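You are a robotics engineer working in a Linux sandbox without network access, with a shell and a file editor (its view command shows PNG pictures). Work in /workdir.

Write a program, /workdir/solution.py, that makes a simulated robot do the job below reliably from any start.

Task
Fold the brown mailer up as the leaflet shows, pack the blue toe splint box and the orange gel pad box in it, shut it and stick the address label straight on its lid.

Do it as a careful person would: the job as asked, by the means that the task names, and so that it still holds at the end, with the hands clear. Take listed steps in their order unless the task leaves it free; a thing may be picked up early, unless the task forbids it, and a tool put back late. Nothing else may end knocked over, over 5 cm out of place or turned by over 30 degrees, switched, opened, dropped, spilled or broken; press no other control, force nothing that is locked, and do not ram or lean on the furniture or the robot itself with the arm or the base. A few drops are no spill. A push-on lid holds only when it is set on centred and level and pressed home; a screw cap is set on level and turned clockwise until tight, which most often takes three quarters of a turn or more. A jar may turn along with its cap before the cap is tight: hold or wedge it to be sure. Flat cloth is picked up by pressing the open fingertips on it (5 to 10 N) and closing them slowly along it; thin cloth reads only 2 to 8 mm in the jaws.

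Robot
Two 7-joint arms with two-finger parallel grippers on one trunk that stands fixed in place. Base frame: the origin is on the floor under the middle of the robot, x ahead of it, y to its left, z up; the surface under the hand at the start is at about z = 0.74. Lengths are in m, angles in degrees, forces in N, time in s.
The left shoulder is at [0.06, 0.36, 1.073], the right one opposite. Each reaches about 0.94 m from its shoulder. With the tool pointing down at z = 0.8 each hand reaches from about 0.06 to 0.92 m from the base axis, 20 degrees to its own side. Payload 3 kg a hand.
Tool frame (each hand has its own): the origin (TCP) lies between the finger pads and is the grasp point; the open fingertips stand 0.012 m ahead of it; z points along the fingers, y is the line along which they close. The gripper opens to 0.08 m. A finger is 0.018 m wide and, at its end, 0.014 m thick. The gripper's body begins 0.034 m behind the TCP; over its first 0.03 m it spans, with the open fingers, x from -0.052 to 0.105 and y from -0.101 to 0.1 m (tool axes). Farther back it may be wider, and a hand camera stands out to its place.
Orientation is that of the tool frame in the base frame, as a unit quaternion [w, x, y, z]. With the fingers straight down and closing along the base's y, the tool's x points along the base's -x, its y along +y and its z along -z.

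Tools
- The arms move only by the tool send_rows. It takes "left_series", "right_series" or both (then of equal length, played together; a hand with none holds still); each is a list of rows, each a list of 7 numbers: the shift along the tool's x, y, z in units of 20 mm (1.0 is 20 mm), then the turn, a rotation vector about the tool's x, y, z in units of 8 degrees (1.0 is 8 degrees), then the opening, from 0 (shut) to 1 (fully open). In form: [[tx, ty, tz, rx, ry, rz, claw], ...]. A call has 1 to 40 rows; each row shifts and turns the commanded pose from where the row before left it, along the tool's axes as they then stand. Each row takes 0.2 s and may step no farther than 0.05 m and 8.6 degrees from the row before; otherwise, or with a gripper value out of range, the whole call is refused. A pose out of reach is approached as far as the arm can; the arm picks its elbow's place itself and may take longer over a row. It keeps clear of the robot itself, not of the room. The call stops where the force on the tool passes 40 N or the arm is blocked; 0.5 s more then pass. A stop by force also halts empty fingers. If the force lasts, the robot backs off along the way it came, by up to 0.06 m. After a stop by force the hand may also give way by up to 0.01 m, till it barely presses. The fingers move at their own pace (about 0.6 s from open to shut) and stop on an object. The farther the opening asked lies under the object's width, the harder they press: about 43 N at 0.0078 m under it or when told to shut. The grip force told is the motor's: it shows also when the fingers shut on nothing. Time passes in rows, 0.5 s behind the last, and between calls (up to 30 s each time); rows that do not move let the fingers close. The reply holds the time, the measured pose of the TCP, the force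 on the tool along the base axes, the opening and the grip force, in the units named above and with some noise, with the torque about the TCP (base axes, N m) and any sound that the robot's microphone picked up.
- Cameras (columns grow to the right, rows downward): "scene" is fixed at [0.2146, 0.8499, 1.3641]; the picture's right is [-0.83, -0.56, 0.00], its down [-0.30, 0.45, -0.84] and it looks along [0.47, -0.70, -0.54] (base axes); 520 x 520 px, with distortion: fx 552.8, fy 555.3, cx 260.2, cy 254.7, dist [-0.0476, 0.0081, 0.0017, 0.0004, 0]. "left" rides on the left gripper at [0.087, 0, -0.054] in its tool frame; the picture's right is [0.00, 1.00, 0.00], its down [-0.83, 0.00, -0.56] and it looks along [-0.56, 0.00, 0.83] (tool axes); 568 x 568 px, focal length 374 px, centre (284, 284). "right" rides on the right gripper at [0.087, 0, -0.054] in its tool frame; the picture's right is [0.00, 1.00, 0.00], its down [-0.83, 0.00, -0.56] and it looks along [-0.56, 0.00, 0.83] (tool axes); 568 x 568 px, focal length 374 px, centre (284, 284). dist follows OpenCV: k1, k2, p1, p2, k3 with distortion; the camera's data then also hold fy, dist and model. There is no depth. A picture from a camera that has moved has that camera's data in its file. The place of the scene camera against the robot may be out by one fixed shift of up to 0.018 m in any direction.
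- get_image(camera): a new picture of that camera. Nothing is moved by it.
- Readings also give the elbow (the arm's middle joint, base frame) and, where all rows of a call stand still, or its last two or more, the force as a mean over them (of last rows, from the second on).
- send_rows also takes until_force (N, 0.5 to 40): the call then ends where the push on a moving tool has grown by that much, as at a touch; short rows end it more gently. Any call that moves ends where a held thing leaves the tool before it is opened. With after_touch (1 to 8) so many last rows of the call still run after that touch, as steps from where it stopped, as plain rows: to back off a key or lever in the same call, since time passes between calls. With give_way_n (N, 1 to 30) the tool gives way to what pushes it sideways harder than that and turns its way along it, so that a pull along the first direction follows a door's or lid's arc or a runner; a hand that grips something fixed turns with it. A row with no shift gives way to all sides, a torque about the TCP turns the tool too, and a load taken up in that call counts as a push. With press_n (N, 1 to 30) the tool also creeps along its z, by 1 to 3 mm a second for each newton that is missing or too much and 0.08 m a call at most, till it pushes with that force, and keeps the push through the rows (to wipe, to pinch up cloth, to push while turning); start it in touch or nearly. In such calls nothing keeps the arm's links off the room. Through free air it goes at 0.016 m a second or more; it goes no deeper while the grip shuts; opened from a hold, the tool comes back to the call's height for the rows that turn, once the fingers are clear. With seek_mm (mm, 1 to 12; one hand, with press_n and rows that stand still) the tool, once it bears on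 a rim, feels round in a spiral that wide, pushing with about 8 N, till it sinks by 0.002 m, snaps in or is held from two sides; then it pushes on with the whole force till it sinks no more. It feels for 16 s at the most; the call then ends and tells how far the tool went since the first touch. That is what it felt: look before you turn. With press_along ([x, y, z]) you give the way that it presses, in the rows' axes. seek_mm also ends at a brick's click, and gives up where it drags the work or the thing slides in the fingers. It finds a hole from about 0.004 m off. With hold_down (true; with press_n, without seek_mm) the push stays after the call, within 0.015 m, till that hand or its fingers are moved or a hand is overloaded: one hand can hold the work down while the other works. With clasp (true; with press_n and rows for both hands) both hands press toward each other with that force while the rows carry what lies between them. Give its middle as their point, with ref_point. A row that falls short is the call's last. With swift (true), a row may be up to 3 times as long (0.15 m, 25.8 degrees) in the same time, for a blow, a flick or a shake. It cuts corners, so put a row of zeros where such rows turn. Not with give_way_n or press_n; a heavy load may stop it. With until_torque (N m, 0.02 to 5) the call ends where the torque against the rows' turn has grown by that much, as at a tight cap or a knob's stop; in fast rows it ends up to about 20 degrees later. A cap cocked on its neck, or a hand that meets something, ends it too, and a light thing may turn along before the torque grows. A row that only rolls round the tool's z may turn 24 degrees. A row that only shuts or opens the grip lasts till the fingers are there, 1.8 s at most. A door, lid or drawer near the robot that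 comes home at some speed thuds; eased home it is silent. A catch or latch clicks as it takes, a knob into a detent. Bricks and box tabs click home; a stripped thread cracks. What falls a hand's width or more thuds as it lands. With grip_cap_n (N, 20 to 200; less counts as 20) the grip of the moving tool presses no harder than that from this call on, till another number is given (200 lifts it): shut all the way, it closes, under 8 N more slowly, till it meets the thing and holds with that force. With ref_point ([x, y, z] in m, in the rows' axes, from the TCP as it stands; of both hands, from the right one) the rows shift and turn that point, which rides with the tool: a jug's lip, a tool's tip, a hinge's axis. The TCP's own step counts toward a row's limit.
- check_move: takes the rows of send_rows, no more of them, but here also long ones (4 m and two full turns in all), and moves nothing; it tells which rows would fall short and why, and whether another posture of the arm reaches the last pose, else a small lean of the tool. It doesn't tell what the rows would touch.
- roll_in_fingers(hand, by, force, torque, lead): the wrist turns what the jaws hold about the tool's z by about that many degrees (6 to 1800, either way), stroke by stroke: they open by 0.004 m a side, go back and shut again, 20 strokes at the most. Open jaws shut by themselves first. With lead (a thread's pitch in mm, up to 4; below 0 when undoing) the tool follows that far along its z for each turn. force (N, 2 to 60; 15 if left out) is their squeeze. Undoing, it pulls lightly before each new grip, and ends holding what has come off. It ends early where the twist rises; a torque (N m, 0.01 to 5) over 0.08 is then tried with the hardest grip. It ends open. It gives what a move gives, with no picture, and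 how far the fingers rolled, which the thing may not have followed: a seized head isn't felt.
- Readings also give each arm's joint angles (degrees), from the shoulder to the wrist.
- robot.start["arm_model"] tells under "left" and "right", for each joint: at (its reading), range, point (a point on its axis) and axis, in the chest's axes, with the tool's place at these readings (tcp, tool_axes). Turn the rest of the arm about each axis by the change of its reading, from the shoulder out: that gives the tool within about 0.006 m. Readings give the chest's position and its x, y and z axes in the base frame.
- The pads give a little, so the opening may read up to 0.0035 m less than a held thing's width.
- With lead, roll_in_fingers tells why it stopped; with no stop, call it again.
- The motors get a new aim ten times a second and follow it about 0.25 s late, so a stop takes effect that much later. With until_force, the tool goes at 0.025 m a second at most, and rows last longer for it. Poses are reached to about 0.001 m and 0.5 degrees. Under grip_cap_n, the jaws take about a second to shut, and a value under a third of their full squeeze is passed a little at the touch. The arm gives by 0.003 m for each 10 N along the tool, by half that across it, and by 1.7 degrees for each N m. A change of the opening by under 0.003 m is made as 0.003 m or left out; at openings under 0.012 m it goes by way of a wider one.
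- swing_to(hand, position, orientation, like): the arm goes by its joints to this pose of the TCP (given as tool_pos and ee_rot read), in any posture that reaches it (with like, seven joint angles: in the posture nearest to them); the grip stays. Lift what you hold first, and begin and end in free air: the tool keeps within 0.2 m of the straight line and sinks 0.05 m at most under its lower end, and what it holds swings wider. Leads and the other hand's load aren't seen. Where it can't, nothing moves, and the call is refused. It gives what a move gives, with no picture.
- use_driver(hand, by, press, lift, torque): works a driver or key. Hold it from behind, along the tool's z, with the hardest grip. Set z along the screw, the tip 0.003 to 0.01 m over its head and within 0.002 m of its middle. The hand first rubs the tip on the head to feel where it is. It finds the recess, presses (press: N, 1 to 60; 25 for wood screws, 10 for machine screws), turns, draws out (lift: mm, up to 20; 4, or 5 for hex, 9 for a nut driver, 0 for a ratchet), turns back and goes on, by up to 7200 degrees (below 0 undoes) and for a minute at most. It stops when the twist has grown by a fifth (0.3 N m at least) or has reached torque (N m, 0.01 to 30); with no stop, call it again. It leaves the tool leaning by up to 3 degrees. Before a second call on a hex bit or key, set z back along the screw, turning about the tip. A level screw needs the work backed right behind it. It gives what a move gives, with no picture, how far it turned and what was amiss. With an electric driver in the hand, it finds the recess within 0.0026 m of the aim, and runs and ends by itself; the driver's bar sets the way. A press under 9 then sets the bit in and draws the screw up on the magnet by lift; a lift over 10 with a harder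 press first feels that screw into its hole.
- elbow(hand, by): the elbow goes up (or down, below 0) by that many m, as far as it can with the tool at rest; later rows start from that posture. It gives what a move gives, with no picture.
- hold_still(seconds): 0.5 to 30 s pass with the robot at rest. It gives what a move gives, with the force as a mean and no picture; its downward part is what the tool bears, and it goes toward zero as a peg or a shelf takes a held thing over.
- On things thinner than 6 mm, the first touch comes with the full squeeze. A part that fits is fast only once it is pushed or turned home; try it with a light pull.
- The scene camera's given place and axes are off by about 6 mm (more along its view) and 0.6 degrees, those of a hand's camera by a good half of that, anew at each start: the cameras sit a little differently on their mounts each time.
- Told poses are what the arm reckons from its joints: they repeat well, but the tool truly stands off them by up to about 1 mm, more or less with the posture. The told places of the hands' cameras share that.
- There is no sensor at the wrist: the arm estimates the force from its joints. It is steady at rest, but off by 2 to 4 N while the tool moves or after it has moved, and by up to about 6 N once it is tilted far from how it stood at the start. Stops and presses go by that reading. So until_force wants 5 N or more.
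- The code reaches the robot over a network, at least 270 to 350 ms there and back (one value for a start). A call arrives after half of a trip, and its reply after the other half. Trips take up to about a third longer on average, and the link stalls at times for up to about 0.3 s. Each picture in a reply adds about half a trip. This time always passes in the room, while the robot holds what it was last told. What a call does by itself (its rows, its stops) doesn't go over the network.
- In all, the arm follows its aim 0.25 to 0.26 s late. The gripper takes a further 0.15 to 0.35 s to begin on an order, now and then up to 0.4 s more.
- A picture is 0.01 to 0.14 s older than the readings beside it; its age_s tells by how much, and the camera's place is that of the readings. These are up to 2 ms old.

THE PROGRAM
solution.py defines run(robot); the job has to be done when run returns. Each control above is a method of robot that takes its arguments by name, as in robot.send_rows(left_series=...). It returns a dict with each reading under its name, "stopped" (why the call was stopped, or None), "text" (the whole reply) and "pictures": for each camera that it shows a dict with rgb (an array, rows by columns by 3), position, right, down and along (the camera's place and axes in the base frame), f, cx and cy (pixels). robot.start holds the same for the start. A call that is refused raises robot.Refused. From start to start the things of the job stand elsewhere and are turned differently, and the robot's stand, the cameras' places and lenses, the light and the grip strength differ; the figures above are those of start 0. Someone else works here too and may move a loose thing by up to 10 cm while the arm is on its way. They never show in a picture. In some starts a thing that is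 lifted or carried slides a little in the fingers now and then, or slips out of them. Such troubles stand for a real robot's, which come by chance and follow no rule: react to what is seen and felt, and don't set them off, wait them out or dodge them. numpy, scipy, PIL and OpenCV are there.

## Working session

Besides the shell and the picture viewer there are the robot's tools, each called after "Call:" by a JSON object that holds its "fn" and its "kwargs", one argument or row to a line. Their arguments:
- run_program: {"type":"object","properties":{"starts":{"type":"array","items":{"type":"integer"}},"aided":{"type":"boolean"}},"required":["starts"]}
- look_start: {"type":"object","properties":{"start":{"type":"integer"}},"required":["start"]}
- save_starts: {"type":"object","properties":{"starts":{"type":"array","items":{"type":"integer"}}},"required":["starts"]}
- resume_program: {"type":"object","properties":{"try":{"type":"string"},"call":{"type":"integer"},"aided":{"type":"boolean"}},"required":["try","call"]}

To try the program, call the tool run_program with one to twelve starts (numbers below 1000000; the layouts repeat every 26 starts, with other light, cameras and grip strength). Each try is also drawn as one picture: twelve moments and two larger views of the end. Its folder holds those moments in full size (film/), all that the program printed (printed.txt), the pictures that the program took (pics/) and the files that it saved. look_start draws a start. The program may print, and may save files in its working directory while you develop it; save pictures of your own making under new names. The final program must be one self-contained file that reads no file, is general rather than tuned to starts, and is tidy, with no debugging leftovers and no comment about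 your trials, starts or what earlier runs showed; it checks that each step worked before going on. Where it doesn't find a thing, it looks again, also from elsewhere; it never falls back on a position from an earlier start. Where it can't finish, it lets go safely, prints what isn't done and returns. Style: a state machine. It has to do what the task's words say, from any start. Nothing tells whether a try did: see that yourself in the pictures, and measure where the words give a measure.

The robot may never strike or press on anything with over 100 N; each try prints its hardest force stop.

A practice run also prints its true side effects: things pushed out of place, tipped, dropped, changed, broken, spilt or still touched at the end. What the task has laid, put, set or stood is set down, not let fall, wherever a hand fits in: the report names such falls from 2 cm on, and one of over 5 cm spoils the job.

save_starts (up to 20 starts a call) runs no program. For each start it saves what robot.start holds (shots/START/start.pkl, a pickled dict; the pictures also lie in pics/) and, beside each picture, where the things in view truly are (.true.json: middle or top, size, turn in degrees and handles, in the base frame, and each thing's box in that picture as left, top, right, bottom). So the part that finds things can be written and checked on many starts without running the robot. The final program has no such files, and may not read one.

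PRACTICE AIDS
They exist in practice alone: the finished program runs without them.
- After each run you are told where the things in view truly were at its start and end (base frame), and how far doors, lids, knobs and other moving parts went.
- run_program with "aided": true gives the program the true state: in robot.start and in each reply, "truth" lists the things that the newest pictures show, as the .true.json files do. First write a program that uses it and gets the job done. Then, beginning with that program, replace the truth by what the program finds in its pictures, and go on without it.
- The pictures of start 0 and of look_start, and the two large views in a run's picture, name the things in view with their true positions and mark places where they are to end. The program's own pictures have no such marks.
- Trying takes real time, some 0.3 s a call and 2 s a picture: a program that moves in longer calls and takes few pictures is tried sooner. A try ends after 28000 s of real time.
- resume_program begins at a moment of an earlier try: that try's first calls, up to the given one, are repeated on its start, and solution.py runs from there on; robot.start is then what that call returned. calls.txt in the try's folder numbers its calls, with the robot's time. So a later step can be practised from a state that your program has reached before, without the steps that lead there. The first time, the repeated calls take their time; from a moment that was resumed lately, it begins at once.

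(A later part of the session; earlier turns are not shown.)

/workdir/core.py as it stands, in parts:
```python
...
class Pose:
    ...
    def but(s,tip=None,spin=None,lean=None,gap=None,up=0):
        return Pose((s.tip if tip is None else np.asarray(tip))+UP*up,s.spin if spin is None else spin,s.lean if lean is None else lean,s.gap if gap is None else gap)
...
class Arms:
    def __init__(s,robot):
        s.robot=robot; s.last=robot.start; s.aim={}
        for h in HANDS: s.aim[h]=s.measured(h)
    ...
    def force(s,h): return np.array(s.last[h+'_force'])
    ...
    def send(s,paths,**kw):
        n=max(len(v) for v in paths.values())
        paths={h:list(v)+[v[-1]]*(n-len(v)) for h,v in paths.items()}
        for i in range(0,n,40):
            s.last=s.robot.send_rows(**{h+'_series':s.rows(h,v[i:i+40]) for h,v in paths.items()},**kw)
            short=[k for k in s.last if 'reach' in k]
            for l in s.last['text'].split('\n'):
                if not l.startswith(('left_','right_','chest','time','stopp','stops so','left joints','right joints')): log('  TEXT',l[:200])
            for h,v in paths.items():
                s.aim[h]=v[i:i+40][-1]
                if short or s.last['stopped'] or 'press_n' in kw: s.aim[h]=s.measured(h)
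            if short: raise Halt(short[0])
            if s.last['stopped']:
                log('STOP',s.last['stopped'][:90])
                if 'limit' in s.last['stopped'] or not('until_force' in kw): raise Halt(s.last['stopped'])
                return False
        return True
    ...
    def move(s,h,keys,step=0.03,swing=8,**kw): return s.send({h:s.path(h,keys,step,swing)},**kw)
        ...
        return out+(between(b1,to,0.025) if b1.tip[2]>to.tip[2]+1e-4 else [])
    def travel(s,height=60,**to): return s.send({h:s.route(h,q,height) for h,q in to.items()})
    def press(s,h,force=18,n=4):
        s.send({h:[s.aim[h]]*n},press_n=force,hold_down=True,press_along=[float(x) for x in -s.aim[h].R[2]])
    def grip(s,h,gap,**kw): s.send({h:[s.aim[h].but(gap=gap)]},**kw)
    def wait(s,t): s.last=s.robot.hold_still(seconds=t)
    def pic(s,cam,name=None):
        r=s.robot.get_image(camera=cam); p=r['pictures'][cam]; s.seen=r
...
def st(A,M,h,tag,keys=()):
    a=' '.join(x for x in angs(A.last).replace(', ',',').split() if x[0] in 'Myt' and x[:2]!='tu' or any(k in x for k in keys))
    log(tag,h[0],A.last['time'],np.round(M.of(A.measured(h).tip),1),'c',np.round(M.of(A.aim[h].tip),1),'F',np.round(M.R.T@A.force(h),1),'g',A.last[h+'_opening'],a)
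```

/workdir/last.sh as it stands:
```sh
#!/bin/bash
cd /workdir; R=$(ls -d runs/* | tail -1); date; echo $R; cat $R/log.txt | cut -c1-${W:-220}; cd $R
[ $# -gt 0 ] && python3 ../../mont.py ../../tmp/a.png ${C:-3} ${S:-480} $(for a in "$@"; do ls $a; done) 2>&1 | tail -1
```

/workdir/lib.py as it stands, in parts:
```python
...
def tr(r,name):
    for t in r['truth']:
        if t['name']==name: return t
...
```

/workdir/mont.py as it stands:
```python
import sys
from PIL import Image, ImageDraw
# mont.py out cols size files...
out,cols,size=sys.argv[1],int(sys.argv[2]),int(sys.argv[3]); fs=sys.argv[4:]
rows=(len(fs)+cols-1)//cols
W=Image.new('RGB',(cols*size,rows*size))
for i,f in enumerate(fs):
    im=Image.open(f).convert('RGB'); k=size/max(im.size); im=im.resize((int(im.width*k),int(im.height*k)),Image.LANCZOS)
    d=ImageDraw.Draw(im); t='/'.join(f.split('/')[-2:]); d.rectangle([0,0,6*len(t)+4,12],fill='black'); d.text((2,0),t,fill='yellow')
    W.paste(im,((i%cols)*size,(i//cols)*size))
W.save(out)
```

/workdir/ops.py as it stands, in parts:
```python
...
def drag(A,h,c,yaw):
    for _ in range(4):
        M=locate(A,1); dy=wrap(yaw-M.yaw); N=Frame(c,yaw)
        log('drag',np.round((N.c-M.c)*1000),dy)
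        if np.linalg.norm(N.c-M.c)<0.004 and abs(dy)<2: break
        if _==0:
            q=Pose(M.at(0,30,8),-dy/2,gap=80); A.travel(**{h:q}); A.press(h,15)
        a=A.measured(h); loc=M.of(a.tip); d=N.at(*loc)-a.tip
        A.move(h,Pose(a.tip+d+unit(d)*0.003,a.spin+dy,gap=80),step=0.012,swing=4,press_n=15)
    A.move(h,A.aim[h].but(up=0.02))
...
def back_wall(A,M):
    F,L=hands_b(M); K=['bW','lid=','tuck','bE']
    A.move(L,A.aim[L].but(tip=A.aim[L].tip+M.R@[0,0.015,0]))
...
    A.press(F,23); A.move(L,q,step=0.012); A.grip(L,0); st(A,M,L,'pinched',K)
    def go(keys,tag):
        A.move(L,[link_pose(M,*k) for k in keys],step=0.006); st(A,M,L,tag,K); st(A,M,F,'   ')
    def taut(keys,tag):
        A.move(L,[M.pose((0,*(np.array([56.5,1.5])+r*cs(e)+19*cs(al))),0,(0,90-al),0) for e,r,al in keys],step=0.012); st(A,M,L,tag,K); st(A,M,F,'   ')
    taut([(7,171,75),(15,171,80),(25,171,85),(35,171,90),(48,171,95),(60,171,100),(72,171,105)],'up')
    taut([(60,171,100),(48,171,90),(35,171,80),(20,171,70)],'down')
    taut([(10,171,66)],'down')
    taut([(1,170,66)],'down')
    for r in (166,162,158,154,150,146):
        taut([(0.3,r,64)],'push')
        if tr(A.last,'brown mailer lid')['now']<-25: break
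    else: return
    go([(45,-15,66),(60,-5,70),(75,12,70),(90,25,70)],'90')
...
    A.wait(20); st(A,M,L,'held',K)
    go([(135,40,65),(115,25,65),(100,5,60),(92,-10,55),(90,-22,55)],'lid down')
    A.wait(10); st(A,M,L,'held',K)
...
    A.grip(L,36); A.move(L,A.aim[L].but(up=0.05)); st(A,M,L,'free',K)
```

```bash
cd /workdir && python3 - <<'E'
s=open('core.py').read()
s=s.replace("s.robot=robot; s.last=robot.start; s.aim={}","s.robot=robot; s.last=robot.start; s.aim={}; s.bearing=set()")
s=s.replace("""        n=max(len(v) for v in paths.values())
""","""        paths={**{h:[s.aim[h]] for h in s.bearing},**paths}
        n=max(len(v) for v in paths.values())
""")
s=s.replace("""    def travel(s,height=60,**to): return""","""    def travel(s,height=60,**to):
        s.bearing-=set(to)
        return""")
a=s.index("    def press(s,h"); b=s.index("    def grip(")
s=s[:a]+'''    def press(s,h,force=20,gap=5):
        f0=s.force(h)[2]; s.bearing.add(h); s.move(h,s.aim[h].but(up=-(gap+force/3)/1000),step=0.006)
        for _ in range(2):
            miss=force-(s.force(h)[2]-f0)
            if abs(miss)<3: break
            s.move(h,s.aim[h].but(up=-miss/3000),step=0.006)
'''+s[b:]
s=s.replace("    def wait(s,t): s.last=s.robot.hold_still(seconds=t)","    def wait(s,t): s.last=s.robot.hold_still(seconds=t)\n    def stay(s,h,t): s.send({h:[s.aim[h]]*int(t/0.2)})")
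open('core.py','w').write(s)
s=open('ops.py').read()
s=s.replace("A.travel(**{h:q}); A.press(h,15)","A.travel(**{h:q}); A.send({h:[q]*4},press_n=15)")
a=s.index("    taut([(7,171,75)"); b=s.index("    go([(105,33,70)")
s=s[:a]+'''    taut([(7,171,75),(15,171,80),(25,171,85),(35,171,90),(48,171,95),(60,171,100),(72,171,100),(84,171,98),(95,171,95)],'up')
    A.wait(2); st(A,M,F,'waited')
    taut([(84,171,88),(72,171,80),(60,171,70),(48,171,60),(35,171,52),(22,171,46)],'down')
    for r in (163,159,155,151,147,143):
        taut([(22,r,46)],'push')
        if tr(A.last,'brown mailer lid')['now']<-25: break
    else: return
    go([(66,3,55),(78,14,66),(90,25,70)],'90')
'''+s[b:]
s=s.replace("A.wait(20)","A.stay(L,20)").replace("A.wait(10)","A.stay(L,10)").replace("A.press(F,23)","A.press(F,22)")
open('ops.py','w').write(s)
E
```

```text
(no output)
```

Call:
{"fn": "resume_program", "kwargs": {
  "try": "020_start8",
  "call": 13,
  "aided": true
}}

```text
start 8: the program crashed; ended at 50 s after 8 calls; force stops 0; side effects: parcel is still touched; parcel flap is still touched; picture: runs/024_start8/film.png
truly, at the start (base frame, m): brown mailer middle [0.62, 0.112, 0.741], turned -167.0 degrees; blue toe splint box middle [0.563, 0.429, 0.749], turned 107.0 degrees; brown mailer inside top [0.621, 0.108, 0.743], turned -167.0 degrees; orange gel pad box middle [0.801, 0.289, 0.748], turned 56.0 degrees; address label middle [0.601, -0.273, 0.815], turned -103.0 degrees; label feeder middle [0.643, -0.282, 0.777], turned -103.0 degrees; brown mailer right lid wing middle [0.556, -0.08, 0.741], turned to 0.0 degrees (shut 90.0, open 0.0); brown mailer tuck flap middle [0.676, -0.136, 0.741], turned to -0.0 degrees (shut 90.0, open 0.0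); brown mailer right front ear middle [0.489, 0.17, 0.741], turned to -0.0 degrees (shut 90.0, open 0.0); brown mailer front wall middle [0.601, 0.197, 0.741], turned to 0.0 degrees (shut 90.0, open 0.0); brown mailer lid middle [0.658, -0.056, 0.741], turned to -0.0 degrees (shut 90.0, open 0.0); brown mailer right back ear middle [0.527, 0.003, 0.741], turned to 0.0 degrees (shut 90.0, open 0.0); brown mailer back wall middle [0.639, 0.027, 0.741], turned to -0.0 degrees (shut 90.0, open 0.0); brown mailer left lid wing middle [0.76, -0.034, 0.741], turned to 0.0 degrees (shut 90.0, open 0.0); brown mailer left front ear middle [0.713, 0.221, 0.741], turned to -0.0 degrees (shut 90.0, open 0.0); brown mailer right outer wall middle [0.499, 0.085, 0.741], turned to -0.0 degrees (shut 90.0, open 0.0)
truly, at the end (base frame, m): brown mailer middle [0.497, 0.111, 0.741], turned -179.0 degrees; blue toe splint box middle [0.563, 0.429, 0.749], turned 107.0 degrees; brown mailer inside top [0.497, 0.107, 0.743], turned -179.0 degrees; orange gel pad box middle [0.801, 0.289, 0.748], turned 56.0 degrees; brown mailer tuck flap middle [0.498, 0.066, 0.938], turned to 0.6 degrees (shut 90.0, open 0.0); brown mailer back wall middle [0.498, 0.054, 0.772], turned to 87.9 degrees (shut 90.0, open 0.0); brown mailer front wall middle [0.496, 0.198, 0.742], turned to 0.0 degrees (shut 90.0, open 0.0); brown mailer lid middle [0.498, 0.058, 0.857], turned to 7.7 degrees (shut 90.0, open 0.0); brown mailer left outer wall middle [0.621, 0.112, 0.742], turned to 0.0 degrees (shut 90.0, open 0.0); brown mailer left back ear middle [0.613, 0.055, 0.771], turned to 0.1 degrees (shut 90.0, open 0.0); brown mailer left front ear middle [0.611, 0.198, 0.742], turned to 0.0 degrees (shut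 90.0, open 0.0); brown mailer right lid wing middle [0.393, 0.057, 0.858], turned to 0.0 degrees (shut 90.0, open 0.0); brown mailer right outer wall middle [0.373, 0.11, 0.741], turned to -0.5 degrees (shut 90.0, open 0.0); brown mailer left lid wing middle [0.602, 0.059, 0.858], turned to 0.1 degrees (shut 90.0, open 0.0); brown mailer right back ear middle [0.383, 0.053, 0.771], turned to 0.0 degrees (shut 90.0, open 0.0); brown mailer left wall top middle [0.655, 0.113, 0.742], turned to 0.0 degrees (shut 90.0, open 0.0)
truly, parts that move: brown mailer right lid wing turns from 90 (shut) to 0 (open) degrees: 0 at the start, 0 to 0 on the way, 0 at the end; brown mailer tuck flap turns from 90 (shut) to 0 (open) degrees: -0 at the start, -0 to 79.3 on the way, 0.6 at the end; brown mailer right front ear turns from 90 (shut) to 0 (open) degrees: -0 at the start, -0 to -0 on the way, 0 at the end; brown mailer front wall turns from 90 (shut) to 0 (open) degrees: 0 at the start, 0 to 0 on the way, 0 at the end; brown mailer lid turns from 90 (shut) to 0 (open) degrees: -0 at the start, -0 to 7.7 on the way, 7.7 at the end; brown mailer right back ear turns from 90 (shut) to 0 (open) degrees: 0 at the start, 0 to 0 on the way, 0 at the end; brown mailer back wall turns from 90 (shut) to 0 (open) degrees: -0 at the start, -0 to 87.9 on the way, 87.9 at the end; brown mailer left lid wing turns from 90 (shut) to 0 (open) degrees: 0 at the start, 0 to 0.1 on the way, 0.1 at the end
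Traceback (most recent call last):
  File "solution.py", line 5, in run
    M=locate(A); back_wall(A,M)
                 ~~~~~~~~~^^^^^
  File "/workdir/ops.py", line 44, in back_wall
    taut([(7,171,75),(15,171,80),(25,171,85),(35,171,90),(48,171,95),(60,171,100),(72,171,100),(84,171,98),(95,171,95)],'up')
    ~~~~^^^^^^^^^^^^^^^^^^^^^^^^^^^^^^^^^^^^^^^^^^^^^^^^^^^^^^^^^^^^^^^^^^^^^^^^^^^^^^^^^^^^^^^^^^^^^^^^^^^^^^^^^^^^^^^^^^^^^
  File "/workdir/ops.py", line 43, in taut
    A.move(L,[M.pose((0,*(np.array([56.5,1.5])+r*cs(e)+19*cs(al))),0,(0,90-al),0) for e,r,al in keys],step=0.012); st(A,M,L,tag,K); st(A,M,F,'   ')
    ~~~~~~^^^^^^^^^^^^^^^^^^^^^^^^^^^^^^^^^^^^^^^^^^^^^^^^^^^^^^^^^^^^^^^^^^^^^^^^^^^^^^^^^^^^^^^^^^^^^^^^^^^^^^^
  File "/workdir/core.py", line 77, in move
    def move(s,h,keys,step=0.03,swing=8,**kw): return s.send({h:s.path(h,keys,step,swing)},**kw)
                                                      ~~~~~~^^^^^^^^^^^^^^^^^^^^^^^^^^^^^^^^^^^^
  File "/workdir/core.py", line 66, in send
    if short: raise Halt(short[0])
              ^^^^^^^^^^^^^^^^^^^^
core.Halt: right hand out of reach, approached as far as the arm can
```

```bash
cd /workdir && ./last.sh
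```

```text
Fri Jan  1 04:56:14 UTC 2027
runs/024_start8
pinched r 43.6 [  0.3 231.9  20.4] c [ -0.  231.9  19.9] F [-0.5  1.5  0. ] g 0.0029 M[0.497,0.112,0.741] y-179 t0 bW=0 LbE=0.1 lid=-0 tuck=75.2
  TEXT right hand out of reach, approached as far as the arm can: row 28 (row 28: the arm would meet the other arm; short by 0.006 m and 1.0 degrees)
```

```bash
cd /workdir && ls && cat core.py && cat ops.py && cat solution.py && cat last.sh
```

```text
__pycache__
core.py
d1.py
d2.py
geom.py
last.sh
lib.py
mont.py
ops.py
pics
rect.py
runs
shots
solution.py
start0
tmp
import numpy as np, cv2, pickle
from scipy.spatial.transform import Rotation as Rot
from lib import log, angs, tr
TABLE=0.74
HANDS=('left','right')
UP=np.array([0,0,1.])
DOWN=np.diag([-1.,1,-1])
def unit(v):
    v=np.asarray(v,float); return v/np.linalg.norm(v)
def turn(rv): return Rot.from_rotvec(np.radians(rv)).as_matrix()
def wrap(a,mid=0): return (a-mid+180)%360-180+mid
def cs(a): return np.array([np.cos(np.radians(a)),np.sin(np.radians(a))])
def attitude(spin,lean):
    return turn([-lean[1],lean[0],0])@turn([0,0,spin])@DOWN
def spin_lean(R):
    b=-R[:,2]; n=np.hypot(b[0],b[1]); lean=b[:2]/max(n,1e-9)*np.degrees(np.arctan2(n,b[2]))
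    x=turn([lean[1],-lean[0],0])@R[:,0]
    return np.degrees(np.arctan2(-x[1],-x[0])),lean
SPIN_MID={'left':10,'right':80}
class Halt(Exception): pass
class Pose:
    """fingertip point, spin, lean, gap (mm)"""
    def __init__(s,tip,spin,lean=(0,0),gap=0): s.tip=np.array(tip,float); s.spin=spin; s.lean=np.array(lean,float); s.gap=gap; s.R=attitude(spin,s.lean); s.p=s.tip-0.012*s.R[:,2]
    def but(s,tip=None,spin=None,lean=None,gap=None,up=0):
        return Pose((s.tip if tip is None else np.asarray(tip))+UP*up,s.spin if spin is None else spin,s.lean if lean is None else lean,s.gap if gap is None else gap)
    def t(s): return (s.p,s.R,s.gap/80)
def between(a,b,step=0.03,swing=8,n=None):
    ang=np.hypot(b.spin-a.spin,np.linalg.norm(b.lean-a.lean))
    n=n or max(1,int(np.ceil(max(np.linalg.norm(b.tip-a.tip)/step,ang/swing))))
    return [Pose(a.tip+(b.tip-a.tip)*k,a.spin+(b.spin-a.spin)*k,a.lean+(b.lean-a.lean)*k,a.gap+(b.gap-a.gap)*k) for k in np.arange(1,n+1)/n]
class Frame:
    def __init__(s,c,yaw,side=1):
        s.c=np.array([c[0],c[1],TABLE]); s.yaw=yaw; s.side=side; s.R=turn([0,0,yaw])@np.diag([side,1.,1])
    def at(s,u,v,w=0): return s.c+s.R@np.array([u,v,w])/1000
    def of(s,p): return s.R.T@(p-s.c)*1000
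    def mirrored(s,side): return Frame(s.c,s.yaw,side)
    def pose(s,tip,cam,lean=(0,0),gap=0,edge=(0,0,0)):
        """cam: azimuth of the camera side; edge: offset (tool x, mirrored tool y, tool z; mm) of the point that is put at tip"""
        x=s.R[:2,:2]@cs(cam); q=Pose(s.at(*tip),np.degrees(np.arctan2(-x[1],-x[0])),s.R[:2,:2]@np.array(lean,float),gap)
        return q.but(q.tip-q.R@(np.array(edge)*[1,s.side,1])/1000)
class Arms:
    def __init__(s,robot):
        s.robot=robot; s.last=robot.start; s.aim={}; s.bearing=set()
        for h in HANDS: s.aim[h]=s.measured(h)
    def measured(s,h):
        q=s.last[h+'_ee_rot']; R=Rot.from_quat([*q[1:],q[0]]).as_matrix(); spin,lean=spin_lean(R)
        return Pose(np.array(s.last[h+'_tool_pos'])+0.012*R[:,2],wrap(spin,s.aim[h].spin if h in s.aim else SPIN_MID[h]),lean,s.aim[h].gap if h in s.aim else (0 if s.last[h+'_grasp_force']>10 else s.last[h+'_opening']*1000))
    def force(s,h): return np.array(s.last[h+'_force'])
    def rows(s,h,path):
        a=s.aim[h]; out=[]
        for b in path:
            out.append([float(x) for x in (*(a.R.T@(b.p-a.p)/0.02),*(np.degrees(Rot.from_matrix(a.R.T@b.R).as_rotvec())/8),np.clip(b.gap/80,0,1))]); a=b
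        return out
    def send(s,paths,**kw):
        paths={**{h:[s.aim[h]] for h in s.bearing},**paths}
        n=max(len(v) for v in paths.values())
        paths={h:list(v)+[v[-1]]*(n-len(v)) for h,v in paths.items()}
        for i in range(0,n,40):
            s.last=s.robot.send_rows(**{h+'_series':s.rows(h,v[i:i+40]) for h,v in paths.items()},**kw)
            short=[k for k in s.last if 'reach' in k]
            for l in s.last['text'].split('\n'):
                if not l.startswith(('left_','right_','chest','time','stopp','stops so','left joints','right joints')): log('  TEXT',l[:200])
            for h,v in paths.items():
                s.aim[h]=v[i:i+40][-1]
                if short or s.last['stopped'] or 'press_n' in kw: s.aim[h]=s.measured(h)
            if short: raise Halt(short[0])
            if s.last['stopped']:
                log('STOP',s.last['stopped'][:90])
                if 'limit' in s.last['stopped'] or not('until_force' in kw): raise Halt(s.last['stopped'])
                return False
        return True
    def path(s,h,keys,step=0.03,swing=8,start=None):
        a=start or s.aim[h]; out=[]
        for b in keys if isinstance(keys,list) else [keys]:
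            b=b.but(spin=wrap(b.spin,a.spin)); out+=between(a,b,step,swing); a=b
        return out
    def move(s,h,keys,step=0.03,swing=8,**kw): return s.send({h:s.path(h,keys,step,swing)},**kw)
    def route(s,h,to,height):
        a=s.aim[h]; z=TABLE+height/1000; to=to.but(spin=wrap(to.spin,SPIN_MID[h]))
        a1=a.but(up=max(0,z-a.tip[2])); b1=to.but(up=max(0,z-to.tip[2]))
        out=between(a,a1,0.035) if a1.tip[2]>a.tip[2]+1e-4 else []
        out+=between(a1,b1,0.04)
        return out+(between(b1,to,0.025) if b1.tip[2]>to.tip[2]+1e-4 else [])
    def travel(s,height=60,**to):
        s.bearing-=set(to)
        return s.send({h:s.route(h,q,height) for h,q in to.items()})
    def press(s,h,force=20,gap=5):
        f0=s.force(h)[2]; s.bearing.add(h); s.move(h,s.aim[h].but(up=-(gap+force/3)/1000),step=0.006)
        for _ in range(2):
            miss=force-(s.force(h)[2]-f0)
            if abs(miss)<3: break
            s.move(h,s.aim[h].but(up=-miss/3000),step=0.006)
    def grip(s,h,gap,**kw): s.send({h:[s.aim[h].but(gap=gap)]},**kw)
    def wait(s,t): s.last=s.robot.hold_still(seconds=t)
    def stay(s,h,t): s.send({h:[s.aim[h]]*int(t/0.2)})
    def pic(s,cam,name=None):
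        r=s.robot.get_image(camera=cam); p=r['pictures'][cam]; s.seen=r
        if name: pickle.dump((p,r.get('truth')),open(name+'.pkl','wb')); cv2.imwrite(name+'.png',p['rgb'][:,:,::-1])
        return p
def st(A,M,h,tag,keys=()):
    a=' '.join(x for x in angs(A.last).replace(', ',',').split() if x[0] in 'Myt' and x[:2]!='tu' or any(k in x for k in keys))
    log(tag,h[0],A.last['time'],np.round(M.of(A.measured(h).tip),1),'c',np.round(M.of(A.aim[h].tip),1),'F',np.round(M.R.T@A.force(h),1),'g',A.last[h+'_opening'],a)
from core import *
def locate(A,side=None):
    m=tr(A.last,'brown mailer')
    if m is None: A.pic('scene'); m=tr(A.seen,'brown mailer')
    return Frame(m['centre'],m['yaw'],side or (1 if cs(m['yaw'])[0]<0 else -1))
def drag(A,h,c,yaw):
    for _ in range(4):
        M=locate(A,1); dy=wrap(yaw-M.yaw); N=Frame(c,yaw)
        log('drag',np.round((N.c-M.c)*1000),dy)
        if np.linalg.norm(N.c-M.c)<0.004 and abs(dy)<2: break
        if _==0:
            q=Pose(M.at(0,30,8),-dy/2,gap=80); A.travel(**{h:q}); A.send({h:[q]*4},press_n=15)
        a=A.measured(h); loc=M.of(a.tip); d=N.at(*loc)-a.tip
        A.move(h,Pose(a.tip+d+unit(d)*0.003,a.spin+dy,gap=80),step=0.012,swing=4,press_n=15)
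    A.move(h,A.aim[h].but(up=0.02))
def hands_b(M): return ('left','right') if M.side==1 else ('right','left')
def flap_pose(M,hinge,out,angle,u=72,r=48,lean=25):
    """near bottom edge of the shut fingers on the outer face of a flap hinged at v=hinge"""
    c,s=cs(angle)
    return M.pose((u,hinge+out*(r*c+1.5*s),1.5+r*s-1.5*c),90*out,(0,out*lean),0,edge=(-9,0,0))
def arc(f,a,b,step=8): return [f(t) for t in np.linspace(a,b,max(1,int(np.ceil(abs(b-a)/step)))+1)[1:]]
def tuck(A,M,deep=155):
    F,L=hands_b(M); P=lambda t,r=44: flap_pose(M,227,1,t,u=71,r=r)
    out=M.pose((71,292,-14),90,(0,25),0,edge=(-9,0,0))
    A.travel(**{F:M.pose((-12,150,12),-90,(0,-25),80),L:out.but(up=0.03)})
    A.press(F); st(A,M,F,'hold')
    A.move(L,[out,P(-16,48)],step=0.012)
    A.move(L,arc(P,-16,40)); st(A,M,L,'40',['tuck','lid='])
    A.move(L,arc(P,40,deep)); st(A,M,L,'deep',['tuck','lid='])
    A.move(L,arc(P,deep,40)); st(A,M,L,'off',['tuck','lid='])
def link_pose(M,th,phi,alpha,gap=0):
    h=np.array([56.5,1.5])+61.4*cs(th)+109.1*cs(phi)+19*cs(alpha)
    return M.pose((0,*h),0,(0,90-alpha),gap)
def back_wall(A,M):
    F,L=hands_b(M); K=['bW','lid=','tuck','bE']
    A.move(L,A.aim[L].but(tip=A.aim[L].tip+M.R@[0,0.015,0]))
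    q=link_pose(M,0,0,75,36)
    A.travel(90,**{L:q.but(tip=q.tip-q.R[:,2]*0.05),F:M.pose((-12,0,12),-90,(0,-25),80)})
    A.press(F,22); A.move(L,q,step=0.012); A.grip(L,0); st(A,M,L,'pinched',K)
    def go(keys,tag):
        A.move(L,[link_pose(M,*k) for k in keys],step=0.006); st(A,M,L,tag,K); st(A,M,F,'   ')
    def taut(keys,tag):
        A.move(L,[M.pose((0,*(np.array([56.5,1.5])+r*cs(e)+19*cs(al))),0,(0,90-al),0) for e,r,al in keys],step=0.012); st(A,M,L,tag,K); st(A,M,F,'   ')
    taut([(7,171,75),(15,171,80),(25,171,85),(35,171,90),(48,171,95),(60,171,100),(72,171,100),(84,171,98),(95,171,95)],'up')
    A.wait(2); st(A,M,F,'waited')
    taut([(84,171,88),(72,171,80),(60,171,70),(48,171,60),(35,171,52),(22,171,46)],'down')
    for r in (163,159,155,151,147,143):
        taut([(22,r,46)],'push')
        if tr(A.last,'brown mailer lid')['now']<-25: break
    else: return
    go([(66,3,55),(78,14,66),(90,25,70)],'90')
    go([(105,33,70),(120,40,68),(135,44,65),(145,46,65)],'145')
    go([(155,46,65)],'155')
    A.stay(L,20); st(A,M,L,'held',K)
    go([(135,40,65),(115,25,65),(100,5,60),(92,-10,55),(90,-22,55)],'lid down')
    A.stay(L,10); st(A,M,L,'held',K)
    go([(90,0,60),(88,28,80)],'lid up')
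    A.grip(L,36); A.move(L,A.aim[L].but(up=0.05)); st(A,M,L,'free',K)
import sys; sys.path.insert(0,'/workdir')
from ops import *
def run(robot):
    A=Arms(robot)
    M=locate(A); back_wall(A,M)
#!/bin/bash
cd /workdir; R=$(ls -d runs/* | tail -1); date; echo $R; cat $R/log.txt | cut -c1-${W:-220}; cd $R
[ $# -gt 0 ] && python3 ../../mont.py ../../tmp/a.png ${C:-3} ${S:-480} $(for a in "$@"; do ls $a; done) 2>&1 | tail -1
```

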